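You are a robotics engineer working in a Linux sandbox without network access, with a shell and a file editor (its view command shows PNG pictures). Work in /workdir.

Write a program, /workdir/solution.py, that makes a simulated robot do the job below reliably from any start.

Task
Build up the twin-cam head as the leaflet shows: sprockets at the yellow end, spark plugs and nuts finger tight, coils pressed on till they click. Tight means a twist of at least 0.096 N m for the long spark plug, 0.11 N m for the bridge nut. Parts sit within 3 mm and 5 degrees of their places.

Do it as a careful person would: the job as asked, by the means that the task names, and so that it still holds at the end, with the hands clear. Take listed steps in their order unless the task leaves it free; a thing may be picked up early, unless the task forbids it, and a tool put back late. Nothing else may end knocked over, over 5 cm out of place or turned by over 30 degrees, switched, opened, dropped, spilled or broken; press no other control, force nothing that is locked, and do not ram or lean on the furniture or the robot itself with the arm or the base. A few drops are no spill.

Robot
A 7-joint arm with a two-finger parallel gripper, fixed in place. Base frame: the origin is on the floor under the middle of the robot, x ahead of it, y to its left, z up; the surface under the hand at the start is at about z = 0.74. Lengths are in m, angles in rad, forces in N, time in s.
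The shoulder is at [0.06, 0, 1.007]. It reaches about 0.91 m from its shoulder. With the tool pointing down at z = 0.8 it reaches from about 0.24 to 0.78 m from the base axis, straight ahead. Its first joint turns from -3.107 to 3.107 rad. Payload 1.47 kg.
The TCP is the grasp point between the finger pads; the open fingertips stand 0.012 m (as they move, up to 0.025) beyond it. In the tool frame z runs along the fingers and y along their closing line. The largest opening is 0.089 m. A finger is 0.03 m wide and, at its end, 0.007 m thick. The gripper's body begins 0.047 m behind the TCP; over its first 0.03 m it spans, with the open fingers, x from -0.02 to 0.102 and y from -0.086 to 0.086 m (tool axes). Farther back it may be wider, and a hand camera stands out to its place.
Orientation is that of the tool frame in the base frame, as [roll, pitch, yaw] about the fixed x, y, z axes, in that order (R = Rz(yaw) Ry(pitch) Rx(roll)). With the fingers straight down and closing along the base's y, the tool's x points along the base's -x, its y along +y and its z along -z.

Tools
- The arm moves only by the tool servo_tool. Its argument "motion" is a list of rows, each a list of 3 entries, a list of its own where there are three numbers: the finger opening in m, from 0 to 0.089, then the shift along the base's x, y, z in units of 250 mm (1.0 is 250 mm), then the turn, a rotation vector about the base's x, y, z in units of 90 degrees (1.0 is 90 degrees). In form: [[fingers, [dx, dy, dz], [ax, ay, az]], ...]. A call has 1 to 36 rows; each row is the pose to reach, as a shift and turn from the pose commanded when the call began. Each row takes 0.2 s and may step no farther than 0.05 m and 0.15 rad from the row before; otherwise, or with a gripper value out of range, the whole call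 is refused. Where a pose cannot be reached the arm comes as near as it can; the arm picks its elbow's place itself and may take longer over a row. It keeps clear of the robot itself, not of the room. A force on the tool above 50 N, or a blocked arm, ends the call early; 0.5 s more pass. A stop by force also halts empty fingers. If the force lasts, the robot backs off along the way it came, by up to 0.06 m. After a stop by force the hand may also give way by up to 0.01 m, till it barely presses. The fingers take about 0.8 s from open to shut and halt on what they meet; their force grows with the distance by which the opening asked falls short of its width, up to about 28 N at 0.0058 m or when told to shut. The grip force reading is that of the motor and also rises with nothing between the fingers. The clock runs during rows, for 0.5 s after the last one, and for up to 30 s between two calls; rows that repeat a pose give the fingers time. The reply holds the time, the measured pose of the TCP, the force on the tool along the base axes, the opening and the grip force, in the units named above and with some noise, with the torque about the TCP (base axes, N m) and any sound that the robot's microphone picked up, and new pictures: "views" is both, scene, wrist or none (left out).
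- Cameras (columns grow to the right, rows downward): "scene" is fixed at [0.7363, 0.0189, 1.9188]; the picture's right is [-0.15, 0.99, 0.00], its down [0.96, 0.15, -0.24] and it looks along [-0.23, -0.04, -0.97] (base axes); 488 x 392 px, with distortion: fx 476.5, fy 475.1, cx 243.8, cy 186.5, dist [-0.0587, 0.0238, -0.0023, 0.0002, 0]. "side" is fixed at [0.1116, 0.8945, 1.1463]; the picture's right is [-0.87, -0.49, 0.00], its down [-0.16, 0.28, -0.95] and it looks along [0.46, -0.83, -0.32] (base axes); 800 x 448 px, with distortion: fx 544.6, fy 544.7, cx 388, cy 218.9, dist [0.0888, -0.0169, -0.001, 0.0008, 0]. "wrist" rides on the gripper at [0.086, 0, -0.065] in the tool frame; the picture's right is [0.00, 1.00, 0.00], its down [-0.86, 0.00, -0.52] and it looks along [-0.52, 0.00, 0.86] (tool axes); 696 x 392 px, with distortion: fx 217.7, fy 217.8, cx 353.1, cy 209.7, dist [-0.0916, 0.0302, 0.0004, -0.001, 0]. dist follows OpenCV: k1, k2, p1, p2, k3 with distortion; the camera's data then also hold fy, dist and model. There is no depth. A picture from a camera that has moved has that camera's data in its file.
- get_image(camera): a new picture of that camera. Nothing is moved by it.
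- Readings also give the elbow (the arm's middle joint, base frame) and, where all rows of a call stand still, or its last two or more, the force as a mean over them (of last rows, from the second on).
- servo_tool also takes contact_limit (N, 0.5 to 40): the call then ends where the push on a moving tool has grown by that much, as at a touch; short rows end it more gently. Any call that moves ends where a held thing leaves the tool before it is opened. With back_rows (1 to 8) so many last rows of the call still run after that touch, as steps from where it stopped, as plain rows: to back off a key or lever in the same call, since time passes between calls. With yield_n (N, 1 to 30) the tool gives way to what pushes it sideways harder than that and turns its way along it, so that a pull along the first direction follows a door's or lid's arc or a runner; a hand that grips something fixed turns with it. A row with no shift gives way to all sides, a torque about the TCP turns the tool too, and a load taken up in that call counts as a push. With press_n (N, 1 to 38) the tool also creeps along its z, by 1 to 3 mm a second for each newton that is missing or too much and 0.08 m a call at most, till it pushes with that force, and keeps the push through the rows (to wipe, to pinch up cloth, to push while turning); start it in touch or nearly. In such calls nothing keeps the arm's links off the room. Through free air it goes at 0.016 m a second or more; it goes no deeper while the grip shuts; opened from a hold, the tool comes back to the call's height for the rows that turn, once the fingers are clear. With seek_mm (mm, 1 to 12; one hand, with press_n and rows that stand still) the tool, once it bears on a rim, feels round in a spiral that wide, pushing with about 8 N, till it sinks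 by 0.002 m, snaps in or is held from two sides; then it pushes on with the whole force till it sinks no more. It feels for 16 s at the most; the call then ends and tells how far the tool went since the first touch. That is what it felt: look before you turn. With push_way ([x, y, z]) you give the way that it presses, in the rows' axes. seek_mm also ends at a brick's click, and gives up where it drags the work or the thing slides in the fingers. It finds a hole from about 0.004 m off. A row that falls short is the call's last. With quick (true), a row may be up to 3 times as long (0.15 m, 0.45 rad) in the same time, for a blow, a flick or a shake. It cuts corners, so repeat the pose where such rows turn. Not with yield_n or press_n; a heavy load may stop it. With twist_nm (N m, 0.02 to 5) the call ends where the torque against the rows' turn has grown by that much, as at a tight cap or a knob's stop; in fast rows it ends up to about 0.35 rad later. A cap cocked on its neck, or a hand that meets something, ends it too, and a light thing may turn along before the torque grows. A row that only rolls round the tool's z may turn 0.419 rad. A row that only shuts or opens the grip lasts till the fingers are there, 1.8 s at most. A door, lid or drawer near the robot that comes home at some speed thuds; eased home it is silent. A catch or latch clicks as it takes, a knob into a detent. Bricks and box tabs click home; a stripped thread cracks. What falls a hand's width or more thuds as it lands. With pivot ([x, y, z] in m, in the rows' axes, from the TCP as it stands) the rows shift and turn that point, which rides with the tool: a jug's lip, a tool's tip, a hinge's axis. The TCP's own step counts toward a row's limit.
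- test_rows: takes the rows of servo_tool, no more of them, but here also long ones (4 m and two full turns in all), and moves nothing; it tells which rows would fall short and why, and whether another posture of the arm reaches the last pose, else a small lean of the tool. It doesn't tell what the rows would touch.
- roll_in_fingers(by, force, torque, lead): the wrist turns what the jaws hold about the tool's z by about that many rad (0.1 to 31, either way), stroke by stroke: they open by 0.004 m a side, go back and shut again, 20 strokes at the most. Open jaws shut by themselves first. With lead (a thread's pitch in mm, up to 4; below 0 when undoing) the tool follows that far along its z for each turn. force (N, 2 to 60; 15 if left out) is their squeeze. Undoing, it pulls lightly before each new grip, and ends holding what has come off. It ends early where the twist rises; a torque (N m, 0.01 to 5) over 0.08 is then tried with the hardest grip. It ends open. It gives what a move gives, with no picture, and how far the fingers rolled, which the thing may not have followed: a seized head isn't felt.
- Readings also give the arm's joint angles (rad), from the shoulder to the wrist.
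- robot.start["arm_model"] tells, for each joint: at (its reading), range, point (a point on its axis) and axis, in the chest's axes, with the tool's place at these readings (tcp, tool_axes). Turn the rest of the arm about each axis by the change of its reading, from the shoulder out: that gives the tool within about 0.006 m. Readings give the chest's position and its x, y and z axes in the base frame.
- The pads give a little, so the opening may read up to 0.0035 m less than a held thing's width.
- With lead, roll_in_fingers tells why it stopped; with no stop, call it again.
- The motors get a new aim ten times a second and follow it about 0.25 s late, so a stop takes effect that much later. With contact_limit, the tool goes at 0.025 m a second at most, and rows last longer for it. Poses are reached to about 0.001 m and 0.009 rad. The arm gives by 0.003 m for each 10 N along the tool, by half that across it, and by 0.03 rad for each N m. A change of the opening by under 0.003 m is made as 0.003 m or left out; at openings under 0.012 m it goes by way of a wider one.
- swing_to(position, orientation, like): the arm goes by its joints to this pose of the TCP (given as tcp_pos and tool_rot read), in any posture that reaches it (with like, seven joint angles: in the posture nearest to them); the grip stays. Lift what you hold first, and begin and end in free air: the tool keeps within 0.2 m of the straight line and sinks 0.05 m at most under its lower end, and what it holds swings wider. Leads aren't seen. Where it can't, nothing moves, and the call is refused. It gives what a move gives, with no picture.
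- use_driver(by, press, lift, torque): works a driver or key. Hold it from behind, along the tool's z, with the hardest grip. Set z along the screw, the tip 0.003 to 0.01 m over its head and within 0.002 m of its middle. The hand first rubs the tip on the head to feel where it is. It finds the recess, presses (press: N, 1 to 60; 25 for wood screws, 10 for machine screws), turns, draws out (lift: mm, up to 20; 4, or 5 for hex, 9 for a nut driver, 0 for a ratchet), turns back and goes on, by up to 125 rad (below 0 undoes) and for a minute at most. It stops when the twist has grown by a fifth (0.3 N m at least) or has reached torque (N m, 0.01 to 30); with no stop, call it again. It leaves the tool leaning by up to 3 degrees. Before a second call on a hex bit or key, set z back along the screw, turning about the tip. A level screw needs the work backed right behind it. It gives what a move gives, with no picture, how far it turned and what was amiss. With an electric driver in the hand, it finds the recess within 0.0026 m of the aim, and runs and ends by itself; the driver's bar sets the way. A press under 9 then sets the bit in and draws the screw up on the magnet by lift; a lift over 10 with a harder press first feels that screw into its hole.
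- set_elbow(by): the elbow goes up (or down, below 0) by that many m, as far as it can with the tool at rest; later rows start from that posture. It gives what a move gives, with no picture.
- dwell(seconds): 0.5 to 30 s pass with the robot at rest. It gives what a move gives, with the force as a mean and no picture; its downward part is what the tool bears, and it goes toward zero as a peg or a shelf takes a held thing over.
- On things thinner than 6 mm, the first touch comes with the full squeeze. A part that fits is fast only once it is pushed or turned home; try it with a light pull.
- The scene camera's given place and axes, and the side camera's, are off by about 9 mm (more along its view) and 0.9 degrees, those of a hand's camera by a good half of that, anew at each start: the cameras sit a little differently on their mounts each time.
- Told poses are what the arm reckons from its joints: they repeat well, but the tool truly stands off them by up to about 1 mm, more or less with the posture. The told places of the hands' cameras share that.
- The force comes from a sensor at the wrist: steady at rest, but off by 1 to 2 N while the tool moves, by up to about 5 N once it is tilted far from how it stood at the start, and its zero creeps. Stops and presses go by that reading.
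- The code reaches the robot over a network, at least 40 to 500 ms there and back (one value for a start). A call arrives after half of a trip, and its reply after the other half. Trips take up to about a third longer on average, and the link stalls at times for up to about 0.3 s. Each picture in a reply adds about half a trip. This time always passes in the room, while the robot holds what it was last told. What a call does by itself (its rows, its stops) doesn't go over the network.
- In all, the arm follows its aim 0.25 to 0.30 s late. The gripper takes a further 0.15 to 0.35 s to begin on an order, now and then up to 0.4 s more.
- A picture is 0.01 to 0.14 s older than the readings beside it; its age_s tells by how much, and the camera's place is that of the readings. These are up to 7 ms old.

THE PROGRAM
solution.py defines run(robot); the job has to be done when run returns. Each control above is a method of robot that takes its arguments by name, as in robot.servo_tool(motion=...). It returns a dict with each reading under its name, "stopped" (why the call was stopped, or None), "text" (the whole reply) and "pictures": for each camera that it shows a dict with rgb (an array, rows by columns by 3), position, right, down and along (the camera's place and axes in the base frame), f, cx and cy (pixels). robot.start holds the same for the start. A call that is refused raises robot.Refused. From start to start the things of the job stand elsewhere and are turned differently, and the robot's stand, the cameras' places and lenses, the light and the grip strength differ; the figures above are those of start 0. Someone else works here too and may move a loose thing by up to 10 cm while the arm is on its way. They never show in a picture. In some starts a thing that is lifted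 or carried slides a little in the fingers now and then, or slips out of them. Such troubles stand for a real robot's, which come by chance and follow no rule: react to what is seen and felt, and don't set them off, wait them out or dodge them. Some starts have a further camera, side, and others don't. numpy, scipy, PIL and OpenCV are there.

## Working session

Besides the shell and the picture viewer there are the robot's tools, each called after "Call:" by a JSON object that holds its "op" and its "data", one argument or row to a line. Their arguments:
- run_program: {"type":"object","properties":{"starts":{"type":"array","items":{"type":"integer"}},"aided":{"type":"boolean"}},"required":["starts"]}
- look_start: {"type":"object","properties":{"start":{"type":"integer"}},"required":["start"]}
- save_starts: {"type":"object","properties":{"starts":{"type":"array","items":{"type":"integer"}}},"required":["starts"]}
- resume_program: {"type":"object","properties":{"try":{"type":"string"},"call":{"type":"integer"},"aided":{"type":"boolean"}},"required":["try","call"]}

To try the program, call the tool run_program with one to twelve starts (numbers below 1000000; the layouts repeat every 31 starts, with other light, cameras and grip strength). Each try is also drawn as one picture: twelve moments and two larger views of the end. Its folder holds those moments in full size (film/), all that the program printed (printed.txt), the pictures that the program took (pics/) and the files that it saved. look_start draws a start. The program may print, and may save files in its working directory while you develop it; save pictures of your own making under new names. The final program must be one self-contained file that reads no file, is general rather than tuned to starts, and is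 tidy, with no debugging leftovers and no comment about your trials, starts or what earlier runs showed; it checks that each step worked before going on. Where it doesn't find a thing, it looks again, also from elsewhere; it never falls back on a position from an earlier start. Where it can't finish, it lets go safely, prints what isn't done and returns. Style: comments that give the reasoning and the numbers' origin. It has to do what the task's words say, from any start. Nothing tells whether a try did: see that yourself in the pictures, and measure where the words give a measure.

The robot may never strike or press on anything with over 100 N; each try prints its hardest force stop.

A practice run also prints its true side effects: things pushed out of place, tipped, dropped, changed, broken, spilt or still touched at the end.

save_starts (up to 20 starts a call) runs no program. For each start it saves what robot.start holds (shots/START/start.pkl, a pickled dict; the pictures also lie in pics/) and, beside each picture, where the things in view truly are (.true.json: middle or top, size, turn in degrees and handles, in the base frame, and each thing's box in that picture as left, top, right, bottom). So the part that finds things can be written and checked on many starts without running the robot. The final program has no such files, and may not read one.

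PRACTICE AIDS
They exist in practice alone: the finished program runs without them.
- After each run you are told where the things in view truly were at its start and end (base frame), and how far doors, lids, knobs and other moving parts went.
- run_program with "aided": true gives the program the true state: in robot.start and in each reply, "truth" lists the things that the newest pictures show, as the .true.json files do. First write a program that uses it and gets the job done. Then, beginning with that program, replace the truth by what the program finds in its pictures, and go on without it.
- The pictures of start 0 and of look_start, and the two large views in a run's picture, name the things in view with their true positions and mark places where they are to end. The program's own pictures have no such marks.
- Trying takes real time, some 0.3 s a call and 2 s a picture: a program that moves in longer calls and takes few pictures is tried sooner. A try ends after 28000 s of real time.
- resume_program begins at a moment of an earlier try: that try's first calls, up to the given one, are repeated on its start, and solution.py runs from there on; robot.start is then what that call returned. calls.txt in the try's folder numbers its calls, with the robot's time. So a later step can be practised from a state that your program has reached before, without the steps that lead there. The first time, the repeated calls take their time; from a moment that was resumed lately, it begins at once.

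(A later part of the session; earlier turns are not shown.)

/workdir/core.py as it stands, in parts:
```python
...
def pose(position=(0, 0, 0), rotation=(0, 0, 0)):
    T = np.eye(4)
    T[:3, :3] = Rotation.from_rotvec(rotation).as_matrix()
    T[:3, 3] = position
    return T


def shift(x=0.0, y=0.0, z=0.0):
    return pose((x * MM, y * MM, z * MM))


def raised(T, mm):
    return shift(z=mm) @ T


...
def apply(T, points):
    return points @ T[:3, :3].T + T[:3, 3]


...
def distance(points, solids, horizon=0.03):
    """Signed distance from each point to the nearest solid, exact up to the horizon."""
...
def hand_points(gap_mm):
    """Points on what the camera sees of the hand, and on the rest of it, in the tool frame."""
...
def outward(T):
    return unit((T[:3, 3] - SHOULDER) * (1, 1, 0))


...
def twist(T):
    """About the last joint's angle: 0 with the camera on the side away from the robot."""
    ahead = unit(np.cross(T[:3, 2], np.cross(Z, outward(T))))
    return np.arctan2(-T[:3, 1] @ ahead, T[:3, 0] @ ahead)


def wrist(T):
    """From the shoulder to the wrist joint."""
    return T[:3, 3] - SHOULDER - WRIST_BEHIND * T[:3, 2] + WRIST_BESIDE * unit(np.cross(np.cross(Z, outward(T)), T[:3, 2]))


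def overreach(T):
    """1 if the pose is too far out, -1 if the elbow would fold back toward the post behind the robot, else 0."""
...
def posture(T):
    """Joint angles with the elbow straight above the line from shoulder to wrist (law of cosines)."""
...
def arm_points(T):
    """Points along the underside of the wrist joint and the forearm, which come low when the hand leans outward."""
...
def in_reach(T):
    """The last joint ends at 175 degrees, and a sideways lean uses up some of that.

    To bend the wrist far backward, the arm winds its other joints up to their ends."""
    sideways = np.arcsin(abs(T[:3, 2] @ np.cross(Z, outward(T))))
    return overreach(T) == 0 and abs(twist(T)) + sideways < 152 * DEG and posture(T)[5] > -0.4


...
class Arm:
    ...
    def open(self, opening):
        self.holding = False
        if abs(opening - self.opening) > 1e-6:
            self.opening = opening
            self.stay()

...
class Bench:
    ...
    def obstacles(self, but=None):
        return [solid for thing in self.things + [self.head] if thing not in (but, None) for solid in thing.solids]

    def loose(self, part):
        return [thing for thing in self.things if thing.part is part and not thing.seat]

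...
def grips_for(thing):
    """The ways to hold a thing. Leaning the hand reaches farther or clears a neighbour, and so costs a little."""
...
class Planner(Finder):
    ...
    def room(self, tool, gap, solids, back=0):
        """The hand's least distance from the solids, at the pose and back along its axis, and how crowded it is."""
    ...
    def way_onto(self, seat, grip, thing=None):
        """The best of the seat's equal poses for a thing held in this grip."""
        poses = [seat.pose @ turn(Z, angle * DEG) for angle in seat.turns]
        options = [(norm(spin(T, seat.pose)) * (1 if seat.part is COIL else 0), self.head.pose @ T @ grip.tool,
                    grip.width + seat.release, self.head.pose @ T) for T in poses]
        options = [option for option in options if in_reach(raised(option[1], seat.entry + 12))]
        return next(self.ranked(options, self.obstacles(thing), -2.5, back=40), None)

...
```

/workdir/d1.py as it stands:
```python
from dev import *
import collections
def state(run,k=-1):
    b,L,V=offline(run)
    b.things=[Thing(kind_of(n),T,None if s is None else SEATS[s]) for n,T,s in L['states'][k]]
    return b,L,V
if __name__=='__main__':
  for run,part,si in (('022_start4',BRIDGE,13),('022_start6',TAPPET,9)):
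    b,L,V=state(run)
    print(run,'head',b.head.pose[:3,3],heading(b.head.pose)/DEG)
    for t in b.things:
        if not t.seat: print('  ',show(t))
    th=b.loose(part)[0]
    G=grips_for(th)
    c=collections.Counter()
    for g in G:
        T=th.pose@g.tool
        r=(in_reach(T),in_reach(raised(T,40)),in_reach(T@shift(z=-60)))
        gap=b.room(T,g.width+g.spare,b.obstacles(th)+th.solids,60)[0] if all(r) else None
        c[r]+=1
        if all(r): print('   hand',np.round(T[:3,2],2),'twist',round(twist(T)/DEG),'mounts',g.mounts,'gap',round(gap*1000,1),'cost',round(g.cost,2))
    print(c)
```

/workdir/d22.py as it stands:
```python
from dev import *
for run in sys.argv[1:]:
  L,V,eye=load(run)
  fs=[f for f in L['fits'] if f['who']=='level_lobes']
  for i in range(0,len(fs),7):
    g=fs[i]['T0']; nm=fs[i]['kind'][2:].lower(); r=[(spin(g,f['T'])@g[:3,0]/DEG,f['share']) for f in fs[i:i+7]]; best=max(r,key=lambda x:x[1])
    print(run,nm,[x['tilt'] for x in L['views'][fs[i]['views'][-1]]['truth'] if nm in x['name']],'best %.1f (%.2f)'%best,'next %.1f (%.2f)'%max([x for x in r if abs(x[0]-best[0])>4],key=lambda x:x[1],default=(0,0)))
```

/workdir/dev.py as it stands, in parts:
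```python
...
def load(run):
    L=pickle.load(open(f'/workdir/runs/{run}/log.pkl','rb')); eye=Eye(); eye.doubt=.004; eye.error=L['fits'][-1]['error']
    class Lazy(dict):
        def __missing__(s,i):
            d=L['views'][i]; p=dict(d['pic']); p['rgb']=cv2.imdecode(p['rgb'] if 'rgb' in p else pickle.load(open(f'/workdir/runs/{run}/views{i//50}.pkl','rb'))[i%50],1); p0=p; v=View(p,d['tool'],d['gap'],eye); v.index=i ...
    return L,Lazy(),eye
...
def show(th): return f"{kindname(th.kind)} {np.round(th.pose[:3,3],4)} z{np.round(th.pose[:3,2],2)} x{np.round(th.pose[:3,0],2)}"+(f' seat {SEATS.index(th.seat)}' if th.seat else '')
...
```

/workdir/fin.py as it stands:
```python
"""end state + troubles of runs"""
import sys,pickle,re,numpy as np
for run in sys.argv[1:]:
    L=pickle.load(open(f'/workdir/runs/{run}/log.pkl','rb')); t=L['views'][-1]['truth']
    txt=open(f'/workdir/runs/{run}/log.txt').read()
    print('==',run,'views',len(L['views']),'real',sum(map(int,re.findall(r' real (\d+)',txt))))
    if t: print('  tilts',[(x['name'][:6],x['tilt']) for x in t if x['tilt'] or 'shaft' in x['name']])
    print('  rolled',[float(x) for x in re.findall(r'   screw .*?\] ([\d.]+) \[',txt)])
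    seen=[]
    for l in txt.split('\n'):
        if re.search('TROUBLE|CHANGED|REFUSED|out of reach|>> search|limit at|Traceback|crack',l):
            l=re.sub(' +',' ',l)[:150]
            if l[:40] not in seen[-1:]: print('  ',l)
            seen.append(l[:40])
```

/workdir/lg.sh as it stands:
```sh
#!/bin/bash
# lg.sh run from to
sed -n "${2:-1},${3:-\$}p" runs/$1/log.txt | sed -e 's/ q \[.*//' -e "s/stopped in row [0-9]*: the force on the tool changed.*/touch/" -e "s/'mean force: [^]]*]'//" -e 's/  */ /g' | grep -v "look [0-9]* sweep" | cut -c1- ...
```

```bash
cd /workdir; python3 fin.py 030_start39 030_start40 030_start43 030_start44 030_start46 030_start47 | cut -c1-140; python3 d22.py 030_start40 030_start43 030_start44 030_start46 030_start47; n=$(grep -n "fill 18" runs/030_start39/log.txt | cut -d: -f1); ./lg.sh 030_start39 $n | grep -v " look \| fit " | head -50
```

```text
== 030_start39 views 242 real 2589
  tilts [('inlet ', 0), ('exhaus', 0), ('pencil', 86), ('pencil', 86)]
  rolled [25.68, 25.07, 37.6, 37.2, 40.12, 39.74]
    grip [170] kept 0.59 best 0.81 gap 0.0226 CHANGED [-0.4 -2.3 1.9] [ 0.4 -0.1 -0. ]
    grip [212] kept 0.63 best 0.84 gap 0.0218 CHANGED [-0.3 -2.3 2.5] [-2.1 0.4 0. ]
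   !! TROUBLE fill giving up on the coil 2483
== 030_start40 views 210 real 3065
  tilts [('inlet ', 0), ('exhaus', 4)]
  rolled [25.03, 25.09, 37.67, 38.04, 39.28, 37.19]
   !! TROUBLE take the tappet is not where it was expected 313
   >> search tappet TAPPET [0.6347 0.0177 0.7531] z[0. 0. 1.] x[1. 0. 0.] 315
== 030_start43 views 179 real 3413
  tilts [('inlet ', 0), ('exhaus', 0)]
  rolled [25.07, 25.02, 37.58, 37.58, 45.74, 38.24]
== 030_start44 views 200 real 2939
  tilts [('inlet ', 0), ('exhaus', 0)]
  rolled [25.0, 25.03, 37.57, 37.58, 37.15, 37.61]
   !! TROUBLE take the bridge has been moved 872
   !! TROUBLE examine the bridge is not where it was expected 904
   >> search bridge BRIDGE [0.4387 0.0925 0.7523] z[0. 0. 1.] x[-0.27 0.96 0. ] 904
== 030_start46 views 179 real 3436
  tilts [('inlet ', 0), ('exhaus', 0)]
  rolled [25.03, 24.98, 37.55, 38.0, 44.06, 38.12]
== 030_start47 views 193 real 2786
  tilts [('inlet ', 0), ('exhaus', 0)]
  rolled [25.0, 25.0, 38.07, 37.62, 37.55, 38.13]
030_start40 inlet [0] best -0.0 (0.75) next -31.6 (0.52)
030_start40 exhaust [4] best 4.0 (0.80) next -3.5 (0.63)
030_start43 inlet [0] best 0.2 (0.67) next -33.3 (0.44)
030_start43 exhaust [0] best 0.1 (0.73) next 29.5 (0.48)
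030_start44 inlet [0] best 1.2 (0.60) next 22.9 (0.40)
030_start44 exhaust [0] best 0.9 (0.67) next -30.7 (0.43)
030_start46 inlet [0] best 0.1 (0.68) next -31.4 (0.45)
030_start46 exhaust [0] best 0.2 (0.76) next -32.9 (0.50)
030_start47 inlet [0] best 0.1 (0.61) next -31.7 (0.44)
030_start47 exhaust [0] best 0.2 (0.67) next 24.0 (0.46)
>> fill 18 coil 1725
>> take COIL [ 0.3928 -0.2978 0.7621] z[-0.76 0.64 -0.11] x[-0.65 -0.74 0.17] hand[ 0.09 -0.07 -0.99] twist -2 mounts False 1744
 shut [ 0.3864 -0.2924 0.7845] gap 0.0226 F [-1.4, 0.2, 0.3] T [-0.01, -0.16, 0.0] []
 grip [149] kept 0.9 best 0.9 gap 0.0226 
>> put_down [ 0.51 -0.26 0.758] z[-0. 1. 0.05] 1765
>> examine F_COIL [ 0.5103 -0.26 0.7576] z[-0. 1. 0.05] x[-0.99 -0.01 0.17] 1784
 found F_COIL [ 0.5096 -0.2605 0.7544] z[0.01 1. 0.05] x[-0.99 -0. 0.17] 0.85
>> take F_COIL [ 0.5096 -0.2605 0.7544] z[0.01 1. 0.05] x[-0.99 -0. 0.17] hand[ 0. 0.05 -1. ] twist 61 mounts False 1803
 shut [ 0.5094 -0.2562 0.7767] gap 0.0226 F [-1.2, 0.4, 0.0] T [-0.02, -0.16, -0.01] []
 grip [156] kept 0.8 best 0.88 gap 0.0218 
>> put_down [ 0.51 -0.26 0.758] z[-0. 1. 0.05] 1825
 stop feel 1830 [0.5106, -0.256, 0.7774] F [-0.9, 0.5, -0.5] g 0.0218 touch
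>> examine F_COIL [ 0.5103 -0.26 0.7576] z[-0. 1. 0.05] x[-0.99 -0.01 0.17] 1841
 found F_COIL [ 0.51 -0.2601 0.7546] z[0.01 1. 0.05] x[-0.99 -0. 0.17] 0.85
>> take F_COIL [ 0.51 -0.2601 0.7546] z[0.01 1. 0.05] x[-0.99 -0. 0.17] hand[ 0. 0.05 -1. ] twist -119 mounts False 1856
 shut [ 0.5094 -0.2558 0.7772] gap 0.0218 F [-0.9, 0.3, 0.3] T [0.0, -0.16, -0.02] []
 grip [163] kept 0.94 best 0.94 gap 0.0218 
>> put_down [ 0.51 -0.26 0.758] z[0. 1. 0.05] 1876
>> examine F_COIL [ 0.5103 -0.26 0.7576] z[0. 1. 0.05] x[-0.99 -0.01 0.17] 1891
 found F_COIL [ 0.5103 -0.2602 0.7542] z[0. 1. 0.04] x[-0.99 -0. 0.17] 0.86
>> take F_COIL [ 0.5103 -0.2602 0.7542] z[0. 1. 0.04] x[-0.99 -0. 0.17] hand[ 0. 0.53 -0.85] twist 55 mounts False 1906
 shut [ 0.5096 -0.2688 0.7732] gap 0.0226 F [-1.2, 0.8, -0.3] T [-0.06, -0.11, -0.09] []
 grip [170] kept 0.59 best 0.81 gap 0.0226 CHANGED [-0.4 -2.3 1.9] [ 0.4 -0.1 -0. ]
>> put_down [ 0.51 -0.26 0.758] z[-0. 1. 0.05] 1927
 stop feel 1933 [0.5109, -0.2664, 0.7735] F [-0.5, 0.4, -1.0] g 0.0226 touch
>> examine F_COIL [ 0.5103 -0.26 0.7576] z[-0. 1. 0.05] x[-0.98 -0.01 0.17] 1945
 found F_COIL [ 0.5106 -0.2582 0.7546] z[0. 1. 0.05] x[-0.98 -0.01 0.17] 0.87
>> take F_COIL [ 0.5106 -0.2582 0.7546] z[0. 1. 0.05] x[-0.98 -0.01 0.17] hand[ 0. 0.05 -1. ] twist 59 mounts False 1960
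 shut [ 0.5104 -0.2691 0.7768] gap 0.0226 F [-1.1, 0.6, 0.1] T [-0.1, -0.18, -0.01] []
 grip [177] kept 0.68 best 0.78 gap 0.0226 
>> put_down [ 0.51 -0.26 0.758] z[-0. 1. 0.05] 1982
 stop feel 1987 [0.5099, -0.2715, 0.7772] F [-0.5, 0.7, 0.3] g 0.0226 touch
>> examine F_COIL [ 0.5103 -0.26 0.7576] z[-0. 1. 0.05] x[-0.98 -0.01 0.17] 1998
 found F_COIL [ 0.5096 -0.2603 0.754 ] z[0.01 1. 0.04] x[-0.98 -0. 0.17] 0.88
>> take F_COIL [ 0.5096 -0.2603 0.754 ] z[0.01 1. 0.04] x[-0.98 -0. 0.17] hand[ 0. 0.04 -1. ] twist 61 mounts False 2017
 shut [ 0.5085 -0.2561 0.7775] gap 0.0218 F [-1.2, 0.2, 0.1] T [-0.01, -0.19, -0.03] []
 grip [184] kept 0.87 best 0.86 gap 0.0218 
>> put_down [ 0.51 -0.26 0.758] z[-0. 1. 0.05] 2039
>> examine F_COIL [ 0.5103 -0.26 0.7576] z[-0. 1. 0.05] x[-0.98 -0.01 0.17] 2055
 found F_COIL [ 0.5108 -0.2605 0.7545] z[0. 1. 0.04] x[-0.98 -0.01 0.17] 0.88
>> take F_COIL [ 0.5108 -0.2605 0.7545] z[0. 1. 0.04] x[-0.98 -0.01 0.17] hand[ 0. 0.04 -1. ] twist -121 mounts False 2070
 shut [ 0.5109 -0.272 0.7773] gap 0.0218 F [-1.1, 0.3, -0.1] T [-0.04, -0.16, -0.02] []
 grip [191] kept 0.89 best 0.95 gap 0.0218 
>> put_down [ 0.51 -0.26 0.758] z[0. 1. 0.05] 2090
 stop feel 2095 [0.5103, -0.2713, 0.7775] F [-1.1, 0.2, -1.3] g 0.0218 touch
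>> examine F_COIL [ 0.5103 -0.26 0.7576] z[0. 1. 0.05] x[-0.98 -0.01 0.17] 2104
 found F_COIL [ 0.5103 -0.2595 0.7542] z[0. 1. 0.04] x[-0.98 -0.01 0.17] 0.87
>> take F_COIL [ 0.5103 -0.2595 0.7542] z[0. 1. 0.04] x[-0.98 -0.01 0.17] hand[ 0. 0.04 -1. ] twist -120 mounts False 2118
 shut [ 0.5104 -0.2547 0.7774] gap 0.0226 F [-1.2, 0.4, 0.1] T [-0.04, -0.19, -0.03] []
 grip [198] kept 0.95 best 0.95 gap 0.0226 
```

View /workdir/runs/030_start39/film.png

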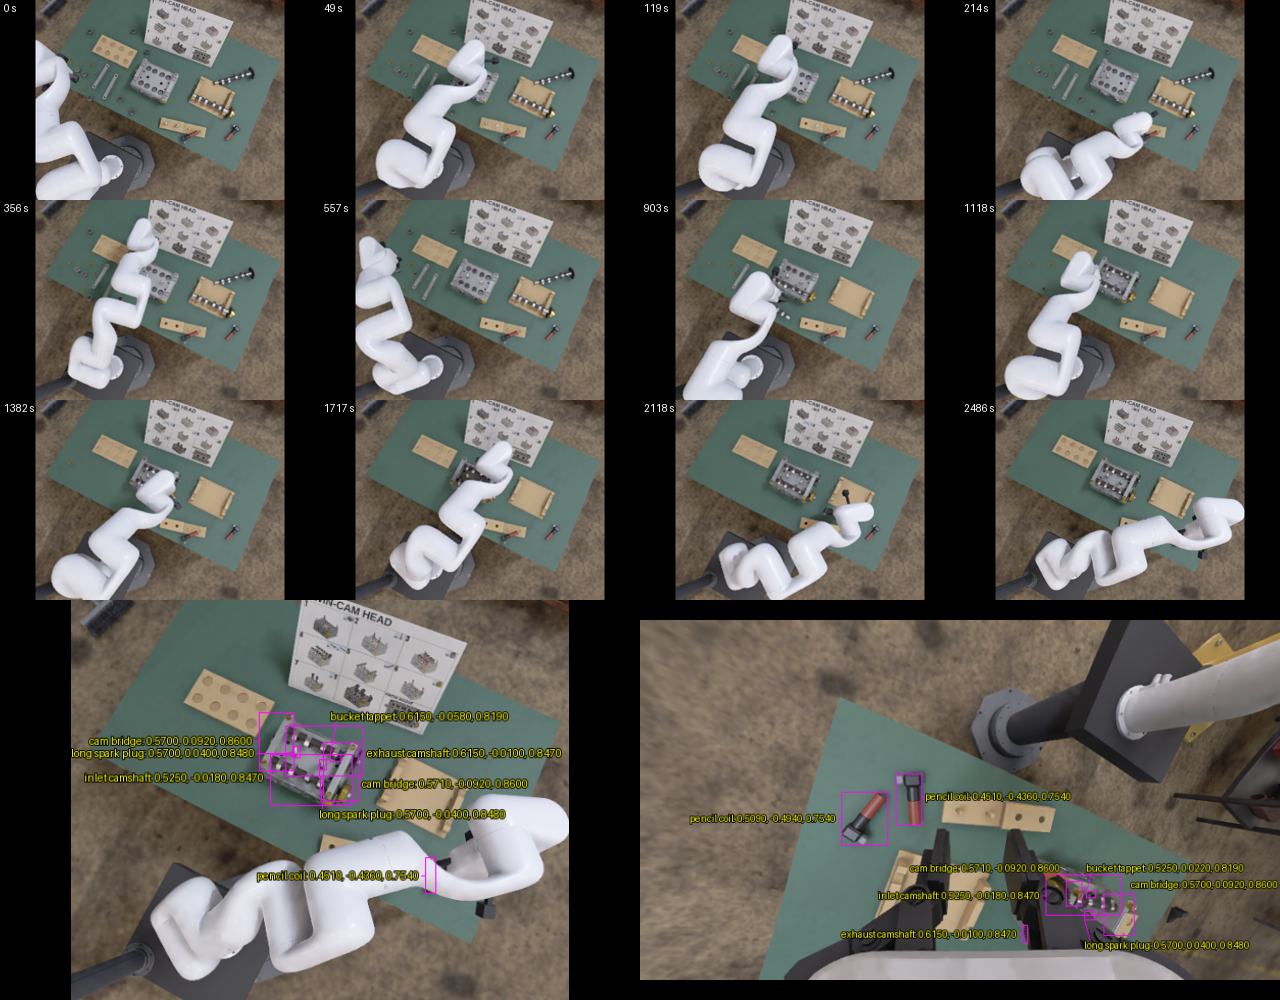

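```bash
cd /workdir && cat > d23.py <<'E'
from d1 import *
import collections
b,L,V=state('030_start39',17)
th=min(b.loose(COIL),key=lambda t:t.pose[0,3])
f=[f for f in L['fits'] if f['who']=='take' and 'COIL' in f['kind']]
th.pose=f[3]['T']; print(show(th))
for dz in (0,3):
  P=raised(th.pose,dz)
  for g in grips_for(th):
    if g.mounts:
        T=P@g.tool
        r=(in_reach(T),in_reach(raised(T,40)),in_reach(T@shift(z=-60)))
        pts=np.vstack([apply(T, np.vstack(hand_points(round(g.width+g.spare)))), arm_points(T)])
        if g.cost<1.2: print(dz,np.round(T[:3,2],2),round(twist(T)/DEG),[int(x) for x in r],'low',round((pts[:,2].min()-b.table)*1000,1),'room',round(b.room(T,g.width+g.spare,b.obstacles(th)+th.solids,60)[0]*1000,1),b.way_onto(SEATS[18],g,th) is not None)
E
python3 d23.py
```

```text
COIL [ 0.5097 -0.2604  0.754 ] z[0.01 1.   0.04] x[-0.99 -0.    0.17]
0 [-0.   -0.69 -0.72] 51 [1, 1, 1] low 3.3 room -8.4 True
0 [ 0.18 -0.69 -0.7 ] 56 [0, 1, 1] low -2.9 room -1000 True
0 [-0.18 -0.69 -0.7 ] 48 [1, 1, 1] low -2.9 room -1000 True
0 [-0.   -0.58 -0.81] 54 [1, 1, 1] low 5.0 room -8.3 True
0 [ 0.2  -0.59 -0.78] 58 [1, 1, 1] low -1.2 room -1000 True
0 [-0.21 -0.58 -0.78] 52 [1, 1, 1] low -1.2 room -1000 True
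0 [-0.   -0.79 -0.62] 47 [1, 1, 1] low 1.8 room -13.1 True
0 [ 0.15 -0.79 -0.6 ] 53 [0, 0, 0] low -4.3 room -1000 True
0 [-0.16 -0.79 -0.6 ] 42 [1, 1, 1] low -4.3 room -1000 True
0 [-0.   -0.69 -0.72] 52 [1, 1, 1] low 3.5 room -9.1 True
0 [ 0.18 -0.69 -0.7 ] 57 [0, 1, 1] low -2.6 room -1000 True
0 [-0.18 -0.69 -0.7 ] 48 [1, 1, 1] low -2.6 room -1000 True
0 [-0.   -0.58 -0.81] 55 [1, 1, 1] low 5.2 room -7.7 True
0 [-0.   -0.79 -0.62] 48 [1, 1, 1] low 2.1 room -12.8 True
0 [-0.   -0.69 -0.72] 51 [1, 1, 1] low 3.0 room -7.3 True
0 [ 0.18 -0.69 -0.7 ] 56 [0, 1, 1] low -3.1 room -1000 True
0 [-0.18 -0.69 -0.7 ] 47 [1, 1, 1] low -3.1 room -1000 True
0 [-0.   -0.58 -0.81] 54 [1, 1, 1] low 4.7 room -5.9 True
0 [-0.   -0.79 -0.62] 46 [1, 1, 1] low 1.6 room -12.1 True
3 [-0.   -0.69 -0.72] 51 [1, 1, 1] low 6.3 room -8.4 True
3 [ 0.18 -0.69 -0.7 ] 56 [0, 1, 1] low 0.1 room -1000 True
3 [-0.18 -0.69 -0.7 ] 48 [1, 1, 1] low 0.1 room -1000 True
3 [-0.   -0.58 -0.81] 54 [1, 1, 1] low 8.0 room -8.3 True
3 [ 0.2  -0.59 -0.78] 58 [1, 1, 1] low 1.8 room -1.6 True
3 [-0.21 -0.58 -0.78] 52 [1, 1, 1] low 1.8 room -8.2 True
3 [-0.   -0.79 -0.62] 47 [1, 1, 1] low 4.8 room -13.1 True
3 [ 0.15 -0.79 -0.6 ] 53 [0, 0, 0] low -1.3 room -1000 True
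3 [-0.16 -0.79 -0.6 ] 42 [1, 1, 1] low -1.3 room -1000 True
3 [-0.   -0.69 -0.72] 52 [1, 1, 1] low 6.5 room -8.6 True
3 [ 0.18 -0.69 -0.7 ] 57 [0, 1, 1] low 0.4 room -1000 True
3 [-0.18 -0.69 -0.7 ] 48 [1, 1, 1] low 0.4 room -1000 True
3 [-0.   -0.58 -0.81] 55 [1, 1, 1] low 8.2 room -7.2 True
3 [-0.   -0.79 -0.62] 48 [1, 1, 1] low 5.1 room -11.6 True
3 [-0.   -0.69 -0.72] 51 [1, 1, 1] low 6.0 room -7.3 True
3 [ 0.18 -0.69 -0.7 ] 56 [0, 1, 1] low -0.1 room -1000 True
3 [-0.18 -0.69 -0.7 ] 47 [1, 1, 1] low -0.1 room -1000 True
3 [-0.   -0.58 -0.81] 54 [1, 1, 1] low 7.7 room -4.9 True
3 [-0.   -0.79 -0.62] 46 [1, 1, 1] low 4.6 room -12.3 True
```

```bash
cd /workdir && n=$(grep -n "fill 17" runs/030_start41/log.txt | cut -d: -f1); ./lg.sh 030_start41 $n | grep -v " fit " | head -40; grep -B3 -A3 "slipped" runs/030_start41/log.txt | sed 's/ q \[.*//' | cut -c1-170 | head -40;  n=$(grep -n "fill 9" runs/030_start45/log.txt | cut -d: -f1); ./lg.sh 030_start45 $n | head -8; grep -A5 "^eye" runs/030_start45/log.txt
```

```text
>> fill 17 nut 1982
 look 207 locate 1995 [ 0.4121 -0.3046 0.8262]
>> examine F_NUT [ 0.4506 -0.291 0.7468] z[0. 0. 1.] x[ 1. -0. 0.] 1995
 look 208 examine 2003 [ 0.4362 -0.307 0.8466]
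 look 209 examine 2006 [ 0.4167 -0.2843 0.8043]
 look 210 examine 2015 [ 0.3997 -0.3014 0.8347]
 found F_NUT [ 0.4507 -0.291 0.7469] z[ 0. -0. 1.] x[ 1. -0. -0.] 0.73
>> take F_NUT [ 0.4507 -0.291 0.7469] z[ 0. -0. 1.] x[ 1. -0. -0.] hand[ 0.35 0.35 -0.87] twist -81 mounts False 2015
 look 211 take 2034 [ 0.4264 -0.3152 0.823 ]
 shut [ 0.4481 -0.2932 0.7719] gap 0.0133 F [1.1, 1.2, 1.3] T [-0.25, 0.18, -0.02] []
 look 212 take 2044 [ 0.4479 -0.2941 0.7864]
>> put_down [ 0.408 -0.253 0.747] z[0. 0. 1.] 2044
 look 213 carry 2053 [ 0.4056 -0.2496 0.784 ]
 stop feel 2055 [0.4055, -0.2505, 0.7716] F [1.2, 0.3, 0.0] g 0.0129 touch
 look 214 locate 2072 [ 0.3755 -0.229 0.8272]
>> examine F_NUT [ 0.4079 -0.2527 0.7472] z[0. 0. 1.] x[-0.1 -0.99 0. ] 2072
 look 215 examine 2074 [ 0.4209 -0.2308 0.8452]
 look 216 examine 2084 [ 0.3733 -0.2471 0.8058]
 look 217 examine 2093 [ 0.3563 -0.2627 0.8353]
 found F_NUT [ 0.4076 -0.2528 0.7467] z[ 0. -0. 1.] x[-0.19 -0.98 0. ] 0.75
>> take F_NUT [ 0.4076 -0.2528 0.7467] z[ 0. -0. 1.] x[-0.19 -0.98 0. ] hand[-0. -0. -1.] twist 20 mounts True 2093
 look 218 take 2105 [ 0.4072 -0.2531 0.8303]
 shut [ 0.4078 -0.2536 0.7707] gap 0.0 F [0.8, 0.2, -0.1] T [-0.04, 0.11, -0.01] []
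!! TROUBLE take the nut is not where it was expected 2116
>> free_hand 2116
>> search nut F_NUT [ 0.4075 -0.2529 0.7463] z[ 0. -0. 1.] x[-0.19 -0.98 0. ] 2117
 look 219 <lambda> 2122 [ 0.3745 -0.2289 0.9699]
 look 220 search 2128 [ 0.5766 -0.3506 0.9471]
>> examine NUT [ 0.611 -0.3738 0.7472] z[0. 0. 1.] x[1. 0. 0.] 2128
 look 221 examine 2132 [ 0.6719 -0.3528 0.9337]
 look 222 examine 2135 [ 0.5534 -0.3136 0.926 ]
 look 223 examine 2143 [ 0.5479 -0.4023 0.8214]
!! TROUBLE examine the nut is not where it was expected 2143
 look 224 search 2147 [ 0.555 -0.3378 0.9331]
>> examine NUT [ 0.5885 -0.3603 0.7832] z[0. 0. 1.] x[1. 0. 0.] 2147
 look 225 examine 2151 [ 0.6483 -0.3388 0.9698]
 look 226 examine 2156 [ 0.5404 -0.2458 0.9363]
 look 227 examine 2166 [ 0.5225 -0.4181 0.8322]
!! TROUBLE examine the nut is not where it was expected 2166
 look 228 search 2176 [ 0.4298 -0.163 0.8974]
  look 66 take 634 [0.8437 0.0798 0.7924]
>> put_down [0.523 0.236 0.754] z[0. 0. 1.] 634
  stop move 641 [0.5157, 0.232, 0.7918] F [0.1, 0.4, 1.4] g 0.0 stopped in row 20: the held thing left the tool; the commanded pose is now the measured one []
!! TROUBLE put_down it slipped out of the fingers 641
>> free_hand  641
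>> search tappet F_TAPPET [0.524  0.2364 0.7676] z[-0. -0.  1.] x[0.89 0.45 0.  ] 642
  look 67 <lambda> 647 [0.4881 0.2183 0.9707]
--
   shut  [0.5296 0.2393 0.7817] gap 0.0277 F [0.2, -0.4, -0.1] T [0.04, 0.04, 0.0]  ['mean force: [0.18, -0.34, -0.2]']
  look 77 take 698 [0.5287 0.2392 0.797 ]
  stop move 702 [0.435, 0.1296, 0.8037] F [0.1, -0.2, -0.3] g 0.0 stopped in row 7: the held thing left the tool; the commanded pose is now the measured one []
!! TROUBLE insert it slipped out of the fingers 702
>> free_hand  702
>> search tappet F_TAPPET [0.435  0.1297 0.7752] z[-0. -0.  1.] x[ 0.9  -0.43 -0.  ] 703
  look 78 <lambda> 709 [0.4033 0.1549 0.971 ]
--
   shut  [0.4838 0.2036 0.7816] gap 0.0281 F [0.7, -0.3, -0.1] T [0.03, 0.08, -0.01]  ['mean force: [0.59, -0.22, -0.13]']
  look 88 take 779 [0.4836 0.2034 0.7969]
  stop move 783 [0.4346, 0.1187, 0.8114] F [0.5, 0.0, -0.4] g 0.0 stopped in row 6: the held thing left the tool; the commanded pose is now the measured one []
!! TROUBLE insert it slipped out of the fingers 783
>> free_hand  783
>> search tappet F_TAPPET [0.4345 0.1188 0.7829] z[ 0. -0.  1.] x[ 0.93 -0.36 -0.  ] 784
  look 89 <lambda> 790 [0.4039 0.1446 0.9708]
--
  look 105 take 906 [0.7409 0.1814 0.7934]
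>> put_down [0.523 0.236 0.754] z[0. 0. 1.] 906
  stop move 910 [0.628, 0.2484, 0.8023] F [0.6, 0.2, -0.2] g 0.0 stopped in row 7: the held thing left the tool; the commanded pose is now the measured one []
!! TROUBLE put_down it slipped out of the fingers 910
>> free_hand  910
>> search tappet F_TAPPET [0.6341 0.251  0.7772] z[-0.01 -0.    1.  ] x[0.99 0.15 0.01] 911
  look 106 <lambda> 916 [0.5969 0.2348 0.9714]
--
   shut  [0.3898 0.1298 0.7711] gap 0.0148 F [1.0, 0.4, -0.2] T [-0.07, 0.14, -0.02]  ['mean force: [0.98, 0.37, -0.27]']
  look 174 take 1584 [0.3894 0.1314 0.7849]
  stop move 1591 [0.4502, -0.2878, 0.9211] F [1.5, 0.3, -0.5] g 0.0 stopped in row 22: the held thing left the tool; the commanded pose is now the measured one ['heard: t
!! TROUBLE insert it slipped out of the fingers 1591
>> free_hand  1591
>> search nut F_NUT [ 0.4502 -0.2878  0.8971] z[-0. -0.  1.] x[ 0.24 -0.97 -0.  ] 1593
  look 175 <lambda> 1598 [ 0.4177 -0.2637  0.9713]
>> fill 9 tappet 773
 look 84 locate 783 [ 0.7856 -0.4224 0.8656]
 fit 109 locate tappet [84] [ 0.8392 -0.4689 0.754 ] d [ 3. -3.8 0. ] [0. 0. 0.] share 0.39
>> examine TAPPET [ 0.8362 -0.465 0.7539] z[0. 0. 1.] x[1. 0. 0.] 783
 look 85 examine 785 [ 0.7958 -0.4285 0.8391]
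 look 86 examine 788 [ 0.7756 -0.3995 0.8575]
 look 87 examine 792 [ 0.7736 -0.4637 0.8315]
 fit 117 examine tappet [84, 85, 86, 87] [ 0.8409 -0.4667 0.7519] d [-0.8 0.8 -2.1] [ 17.9 2.6 -14.2] share 0.5
eye [ 0.0015 -0.0011 -0.0096  0.0022 -0.0028 -0.0024] table 0.741 head [0.6199 0.0497 0.821 ] -90.07
    leaflet [0.817 0.062 0.741] -2
    tray [0.678 0.363 0.741] 103
    cradle [ 0.663  -0.2445  0.741 ] 90
    rack [ 0.489 -0.243  0.741] -109
    inlet camshaft [ 0.6197 -0.2452  0.7834] -90
```

```bash
cd /workdir && ./lg.sh 030_start41 | awk '/look 174 take/,/fill 17/' | grep ">>\|found\|TROUBLE\|shut\|screw" | head -40;  ./lg.sh 030_start41 | awk '/look 228 search/,0' | grep ">>\|found\|TROUBLE" | head -12; grep -A22 "^eye" runs/030_start45/log.txt | grep tappet;  ./lg.sh 030_start45 | awk '/fill 9/,0' | grep ">>\|found\|TROUBLE" | head -8
```

```text
!! TROUBLE insert it slipped out of the fingers 1591
>> free_hand 1591
>> search nut F_NUT [ 0.4502 -0.2878 0.8971] z[-0. -0. 1.] x[ 0.24 -0.97 -0. ] 1593
>> examine NUT [ 0.5321 -0.003 0.7472] z[0. 0. 1.] x[1. 0. 0.] 1606
!! TROUBLE examine the nut is not where it was expected 1626
>> examine NUT [ 0.5766 -0.3465 0.7712] z[0. 0. 1.] x[1. 0. 0.] 1637
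!! TROUBLE examine the nut is not where it was expected 1652
>> examine NUT [ 0.5261 -0.024 0.7712] z[0. 0. 1.] x[1. 0. 0.] 1663
!! TROUBLE examine the nut is not where it was expected 1681
>> examine NUT [ 0.45 -0.2907 0.7472] z[0. 0. 1.] x[1. 0. 0.] 1721
 found F_NUT [ 0.4506 -0.291 0.7468] z[0. 0. 1.] x[ 1. -0. 0.] 0.77
>> take NUT [0.4197 0.2291 0.7471] z[0. 0. 1.] x[1. 0. 0.] hand[ 0. -0. -1.] twist 3 mounts True 1750
 shut [0.4197 0.2289 0.7711] gap 0.0148 F [0.9, 0.0, -0.1] T [0.0, 0.11, -0.03] []
 screw [ 0.5003 -0.291 0.9004] gap 0.0224 F [0.9, 0.5, -0.1] T [-0.07, 0.13, -0.03] 40.17 [, 'fingers rolled: 0.017', 'strokes: 2']
>> fill 17 nut 1982
>> examine NUT [ 0.4665 -0.1793 0.7472] z[0. 0. 1.] x[1. 0. 0.] 2176
 found F_NUT [ 0.467 -0.1785 0.7472] z[-0. 0. 1.] x[ 1. -0. -0.] 0.66
>> examine F_NUT [ 0.467 -0.1785 0.7472] z[-0. 0. 1.] x[ 1. -0. -0.] 2212
 found F_NUT [ 0.4669 -0.1786 0.7473] z[0. 0. 1.] x[ 1. -0. 0.] 0.61
!! TROUBLE bring there is no way to take the nut 2233
>> free_hand 2233
>> examine F_NUT [ 0.4669 -0.1786 0.7473] z[0. 0. 1.] x[ 1. -0. 0.] 2271
 found F_NUT [ 0.4671 -0.1786 0.7471] z[0. 0. 1.] x[ 1. -0. 0.] 0.69
!! TROUBLE bring there is no way to take the nut 2293
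>> free_hand 2293
>> examine F_NUT [ 0.4671 -0.1786 0.7471] z[0. 0. 1.] x[ 1. -0. 0.] 2331
 found F_NUT [ 0.4669 -0.1784 0.7472] z[0. 0. 1.] x[ 1. -0. 0.] 0.62
    tappet [0.5356 0.4241 0.7538] 0
    tappet [0.4838 0.368  0.7539] 0
    tappet [0.4785 0.173  0.7539] 0
    tappet [0.7697 0.2979 0.7538] 0
    tappet [0.7447 0.1674 0.7539] 0
    tappet [0.4054 0.1933 0.7541] 0
    tappet [ 0.744  -0.001   0.7539] 0
    tappet [ 0.8362 -0.465   0.7539] 0
>> fill 9 tappet 773
>> examine TAPPET [ 0.8362 -0.465 0.7539] z[0. 0. 1.] x[1. 0. 0.] 783
 found F_TAPPET [ 0.8409 -0.4667 0.7519] z[-0.01 0.31 -0.95] x[ 0.97 -0.23 -0.08] 0.5
!! TROUBLE bring there is no way to take the tappet 792
>> free_hand 792
>> examine F_TAPPET [ 0.8409 -0.4667 0.7519] z[-0.01 0.31 -0.95] x[ 0.97 -0.23 -0.08] 798
 found F_TAPPET [ 0.8407 -0.4667 0.7519] z[ 0.01 0.33 -0.94] x[ 0.9 -0.4 -0.13] 0.5
!! TROUBLE bring there is no way to take the tappet 807
```

View /workdir/runs/030_start41/film.png

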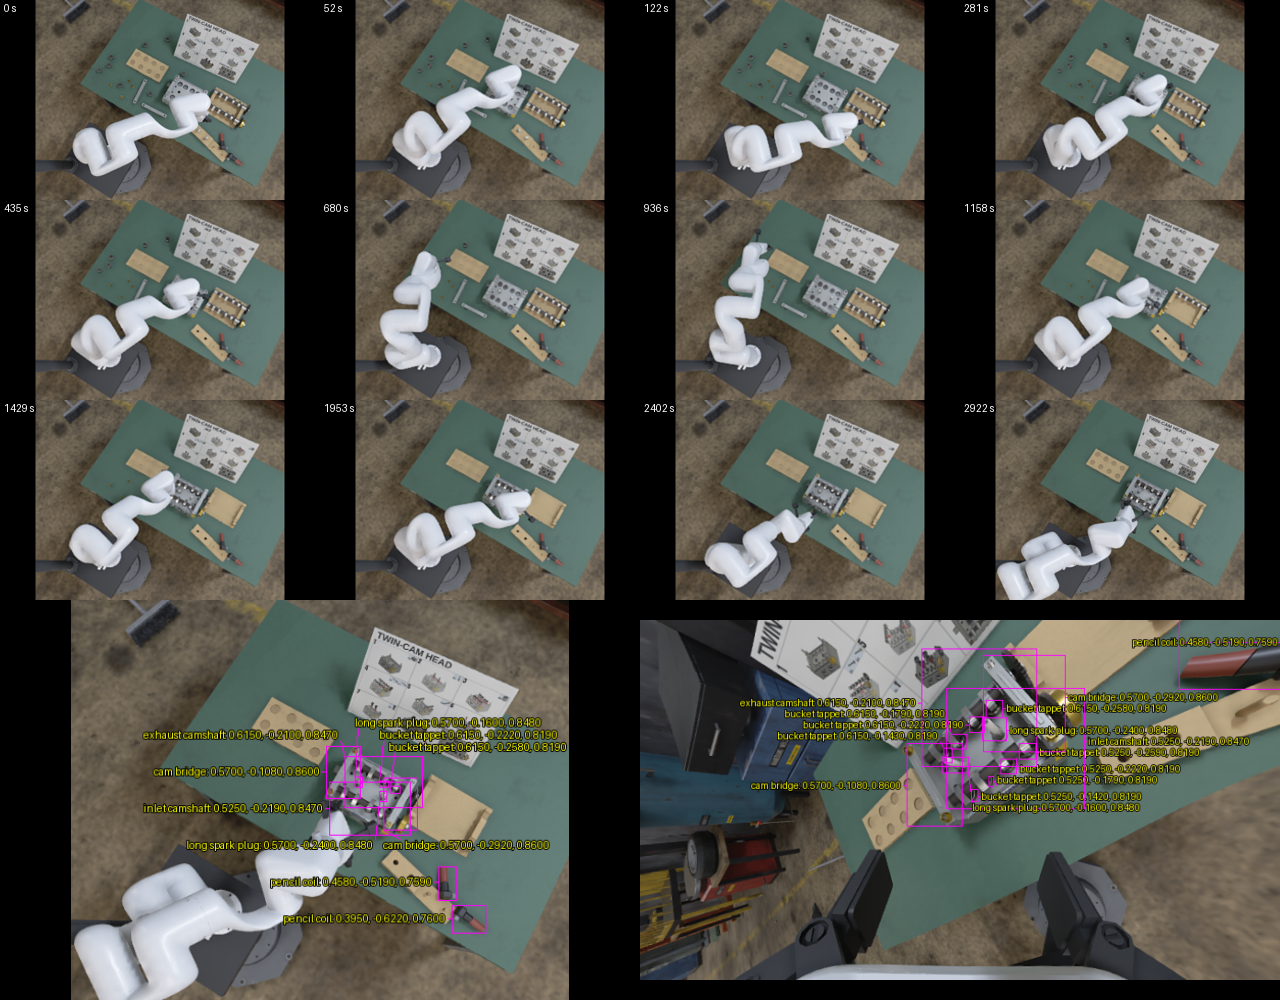

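View /workdir/runs/030_start45/film.png

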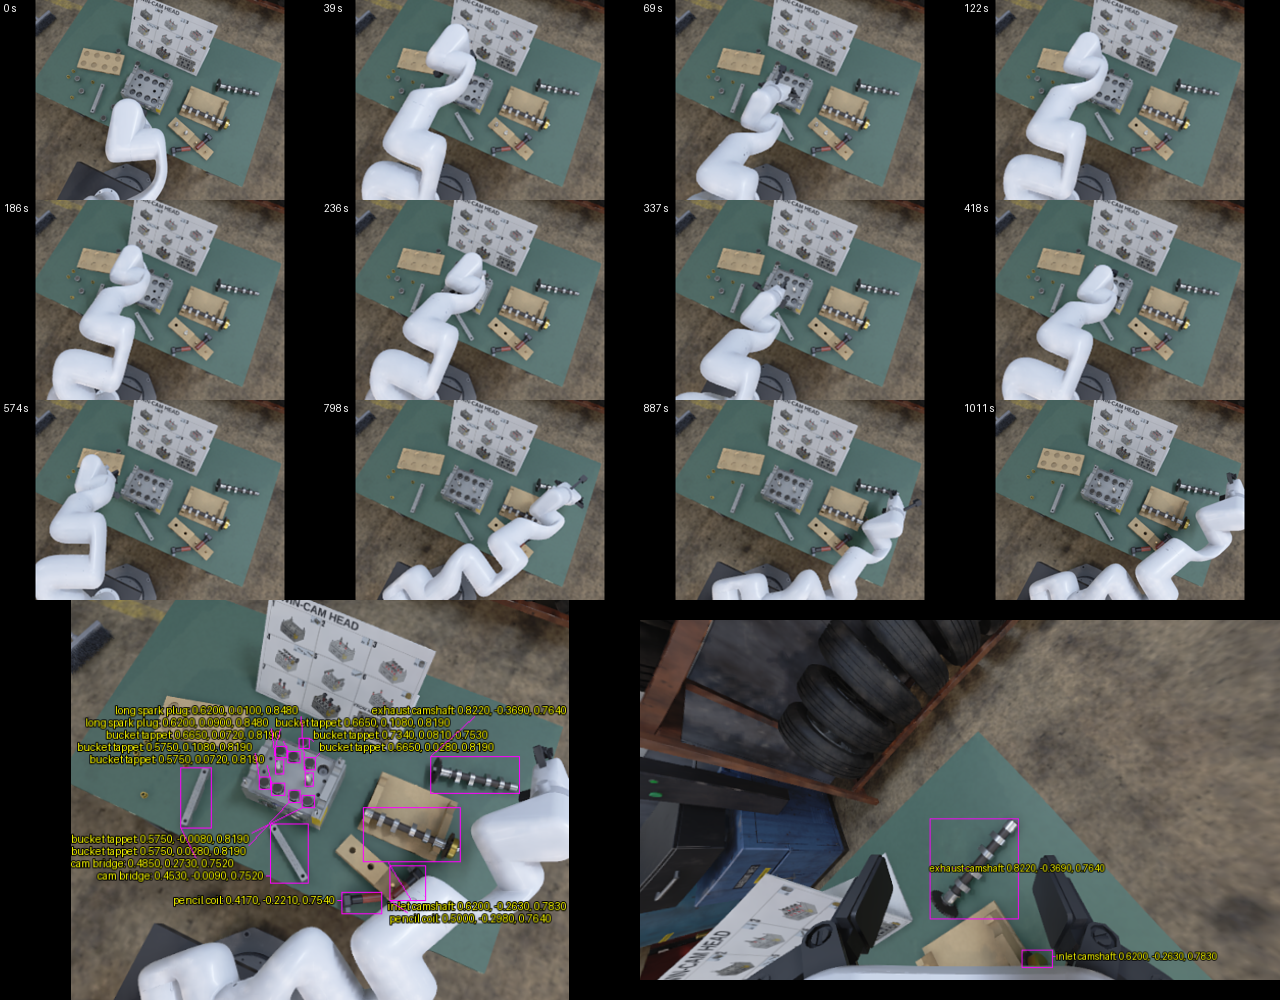

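```bash
cd /workdir && cat scene.py; cat d6.py; cat > d23.py <<'E'
from d1 import *
b,L,V=state('030_start41',16)
th=b.loose(NUT)[0]; th.pose=pose((0.467,-0.1785,0.7472))
print(b.head.pose[:3,3])
def why(T):
    sideways = np.arcsin(abs(T[:3, 2] @ np.cross(Z, outward(T))))
    return f"o{overreach(T)} t{(abs(twist(T)) + sideways)/DEG:.0f} q6 {posture(T)[5]:.2f}"
n=0
for g in grips_for(th):
    T=th.pose@g.tool
    r=b.room(T,g.width+g.spare,b.obstacles(th)+th.solids,60)[0]*1000
    if r>0 and n<25: n+=1; print(np.round(T[:3,2],2),round(twist(T)/DEG),'room',round(r,1),why(T),'|',why(raised(T,40)),'|',why(T@shift(z=-60)),round(wrist(T@shift(z=-60))@outward(T),3))
E
python3 d23.py
```

```text
"""rebuild a surveyed scene from a run's log.txt (no pictures needed)"""
from dev import *
import re
NAMES={k.name:k for k in (LEAFLET,TRAY,CRADLE,RACK,INLET,EXHAUST,BRIDGE,COIL,PLUG,TAPPET,NUT)}
def scene(run):
    class FakeArm: gap=.089
    b=Builder(FakeArm())
    for l in open(f'/workdir/runs/{run}/log.txt'):
        m=re.match(r'eye.*head \[(.*)\] (\S+)',l)
        if m: b.head=Thing(HEAD,pose(np.array(m[1].split(),float),Z*float(m[2])*DEG)); b.table=b.head.pose[2,3]-.08
        m=re.match(r'    ([a-z ]+) \[(.*)\] (-?\d+)$',l)
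        if m and m[1] in NAMES:
            k=NAMES[m[1]]
            if k is LEAFLET: b.things=[]
            b.things.append(Thing(k,pose(np.array(m[2].split(),float),Z*float(m[3])*DEG)@k.stance))
    b.plan=Plan([],b.table,(0.05,-0.9),(1.15,0.9)); g=b.plan.grid-b.head.pose[:2,3]
    b.mat=(g[...,0]>-.22)&(g[...,0]<.42)&(abs(g[...,1])<.56)
    return b
from scene import *
import random,collections
random.seed(int(sys.argv[1])); t0=time.time()
res=collections.Counter()
for run in sys.argv[2:]:
    b=scene(run); allthings=list(b.things)
    for part,first in ((PLUG,0),(TAPPET,2),(BRIDGE,12),(NUT,14),(COIL,18)):
        done={s.part for s in SEATS[:first]}
        b.things=[t for t in allthings if t.part not in done and t.part is not part]+[Thing(s.part,b.head.pose@s.pose,s) for s in SEATS[:first]]
        n=0
        while n<12:
            T=pose(b.head.pose[:3,3]+(random.uniform(-.2,.13),random.uniform(-.3,.3),0),Z*random.random()*6.28)@random.choice(FALLEN[part].stances)
            T=raised(T,(b.table-apply(T,part.hull)[:,2].min())/MM)
            d=distance(apply(T,part.hull),b.obstacles()).min()
            if not 0<d<.02: continue
            n+=1; th=Thing(FALLEN[part],T)
            r=any(b.picks(th,grips_for(th))); steps=[]
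            if not r:
                where=np.round(apply(inv(b.head.pose),T[:3,3])*1000)[:2],[(o.kind.name,round(d*1000)) for o in b.things+[b.head] for d in [distance(apply(th.pose,th.part.hull),o.solids,.06).min()] if d<.04]
                t1=time.time()
                while not r and len(steps)<3:
                    try: path=b.way_to_shove(th)
                    except Trouble: break
                    step=(path[-1]-path[0])[:3,3]; th.pose=pose(step)@th.pose; steps.append(round(norm(step)*1000)); r=any(b.picks(th,grips_for(th)))
                print(run[9:],part.name,*where,steps,'OK' if r else 'FAIL',round(time.time()-t1),flush=True)
            res[part.name,r]+=1
print(sorted(res.items()),round(time.time()-t0))
[ 0.57   -0.2003  0.8212]
[ 0.71 -0.   -0.71] -18 room 1.1 o0 t34 q6 -0.84 | o0 t34 q6 -0.70 | o0 t38 q6 -0.75 0.181
[ 0.83 -0.   -0.56] -14 room 5.2 o0 t34 q6 -1.23 | o0 t34 q6 -1.11 | o0 t39 q6 -1.25 0.154
[ 0.71 -0.   -0.71] -18 room 2.4 o0 t35 q6 -0.85 | o0 t35 q6 -0.70 | o0 t38 q6 -0.75 0.18
```

```bash
cd /workdir && cat >> d23.py <<'E'
print()
for g in grips_for(th):
    T=th.pose@g.tool
    if abs(T[1,0])<.3 and T[0,0]<0 and T[0,2]>-.01:
        pts=np.vstack([apply(T, np.vstack(hand_points(round(g.width+g.spare)))), arm_points(T)])
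        d=distance(pts,b.obstacles(th)+th.solids); i=d.argmin()
        print(np.round(T[:3,2],2),round(twist(T)/DEG),'cost',round(g.cost,1),'low',round((pts[:,2].min()-b.table)*1000,1),'d',round(d[i]*1000,1),np.round(apply(inv(T),pts[i])*1000),why(T))
import json,pickle
s=pickle.load(open('shots/0/start.pkl','rb')) ; print(s['arm_model'])
E
python3 d23.py | tail -n +5
```

```text
[ 0.  0. -1.] 171 cost 0.0 low 5.1 d -10.0 [-15.  60. -39.] o0 t171 q6 0.53
[ 0.  0. -1.] 156 cost 0.0 low 5.1 d -6.9 [-56. -18. -78.] o0 t156 q6 0.53
[-0.  0. -1.] 141 cost 0.0 low 5.1 d -10.0 [-15. -60. -39.] o0 t141 q6 0.53
[ 0.  0. -1.] 171 cost 4.0 low 4.8 d -5.8 [-56.  12. -78.] o0 t171 q6 0.51
[ 0.  0. -1.] 156 cost 4.0 low 4.8 d -5.6 [-62.   0. -78.] o0 t156 q6 0.51
[-0.  0. -1.] 140 cost 4.0 low 4.8 d -5.4 [-56. -12. -78.] o0 t140 q6 0.51
[ 0.  0. -1.] 172 cost 4.0 low 4.8 d -22.2 [-15.  62. -27.] o0 t172 q6 0.54
[ 0.2  -0.05 -0.98] 172 cost 4.4 low 4.1 d -11.1 [-15.  26.  20.] o0 t173 q6 0.21
[ 0.36 -0.1  -0.93] 172 cost 4.7 low 3.6 d -9.9 [-15.  23.  25.] o0 t175 q6 -0.10
[ 0.51 -0.14 -0.85] 173 cost 5.1 low 3.1 d -7.8 [-15.  23.  25.] o0 t177 q6 -0.44
[ 0.  0. -1.] 157 cost 4.0 low 4.8 d -7.0 [-44. -18. -78.] o0 t157 q6 0.54
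[ 0.21  0.   -0.98] 157 cost 4.4 low 4.1 d -6.3 [-15. -23.  25.] o0 t162 q6 0.23
[ 0.37  0.   -0.93] 158 cost 4.7 low 3.6 d -4.9 [-15. -23.  25.] o0 t167 q6 -0.06
[ 0.53  0.   -0.85] 159 cost 5.1 low 3.1 d -2.7 [-15. -22.  25.] o0 t172 q6 -0.38
[-0.  0. -1.] 142 cost 4.0 low 4.8 d -22.2 [-15. -62. -27.] o0 t142 q6 0.54
[ 0.2   0.05 -0.98] 142 cost 4.4 low 4.1 d -11.2 [-15. -62. -27.] o0 t150 q6 0.27
[ 0.36  0.1  -0.93] 144 cost 4.7 low 3.6 d -9.9 [-15. -22.  25.] o0 t157 q6 0.02
[ 0.51  0.14 -0.85] 146 cost 5.1 low 3.1 d -7.8 [-15. -23.  25.] o0 t165 q6 -0.26
[ 0.  0. -1.] 171 cost 0.5 low 2.1 d -6.0 [-26.  45. -47.] o0 t171 q6 0.50
[ 0.  0. -1.] 156 cost 0.5 low 2.1 d -5.6 [-62.   0. -78.] o0 t156 q6 0.51
[-0.  0. -1.] 140 cost 0.5 low 2.1 d -6.0 [-26. -52. -47.] o0 t140 q6 0.51
[ 0.25 -0.07 -0.97] 172 cost 1.0 low 1.8 d -8.4 [-15.  20.  25.] o0 t174 q6 0.11
[ 0.26  0.   -0.97] 157 cost 1.0 low 1.8 d -4.1 [-15. -20.  25.] o0 t163 q6 0.14
[ 0.25  0.07 -0.97] 143 cost 1.0 low 1.8 d -8.4 [-15. -20.  25.] o0 t152 q6 0.19
[ 0.48 -0.13 -0.87] 172 cost 1.5 low 1.5 d -6.0 [-15.  20.  25.] o0 t177 q6 -0.38
[ 0.5   0.   -0.87] 159 cost 1.5 low 1.5 d -1.6 [-15. -20.  25.] o0 t171 q6 -0.32
[ 0.48  0.13 -0.87] 145 cost 1.5 low 1.5 d -6.0 [-15. -20.  25.] o0 t163 q6 -0.21
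{'at': [1.23691, -0.37769, -0.63181, 2.06228, -0.22323, 1.39382, -2.46179], 'range': [[-3.05433, 3.05433], [-2.02458, 2.05949], [-3.05433, 3.05433], [-0.05236, 3.15905], [-3.05433, 3.05433], [-1.65806, 3.10669], [-3.05433, 3.05433]], 'point': [[0.06, 0.0, 0.0], [0.06, 0.0, 0.0], [0.0246, -0.1021, 0.2724], [0.0668, -0.075, 0.288], [0.3502, 0.1319, 0.3019], [0.3502, 0.1319, 0.3019], [0.4093, 0.1796, 0.2049]], 'axis': [[0.0, 0.0, 1.0], [-0.9448, 0.3277, 0.0], [-0.1208, -0.3484, 0.9295], [-0.5825, 0.7831, 0.2178], [0.7656, 0.6186, -0.1764], [-0.6285, 0.7778, -0.0001], [-0.0002, -0.0003, -1.0]], 'slides': [False, False, False, False, False, False, False], 'tcp': [0.4092, 0.1796, 0.0551], 'tool_axes': [[-1.0, 0.0003, 0.0002], [0.0003, 1.0, -0.0003], [-0.0002, -0.0003, -1.0]]}
```

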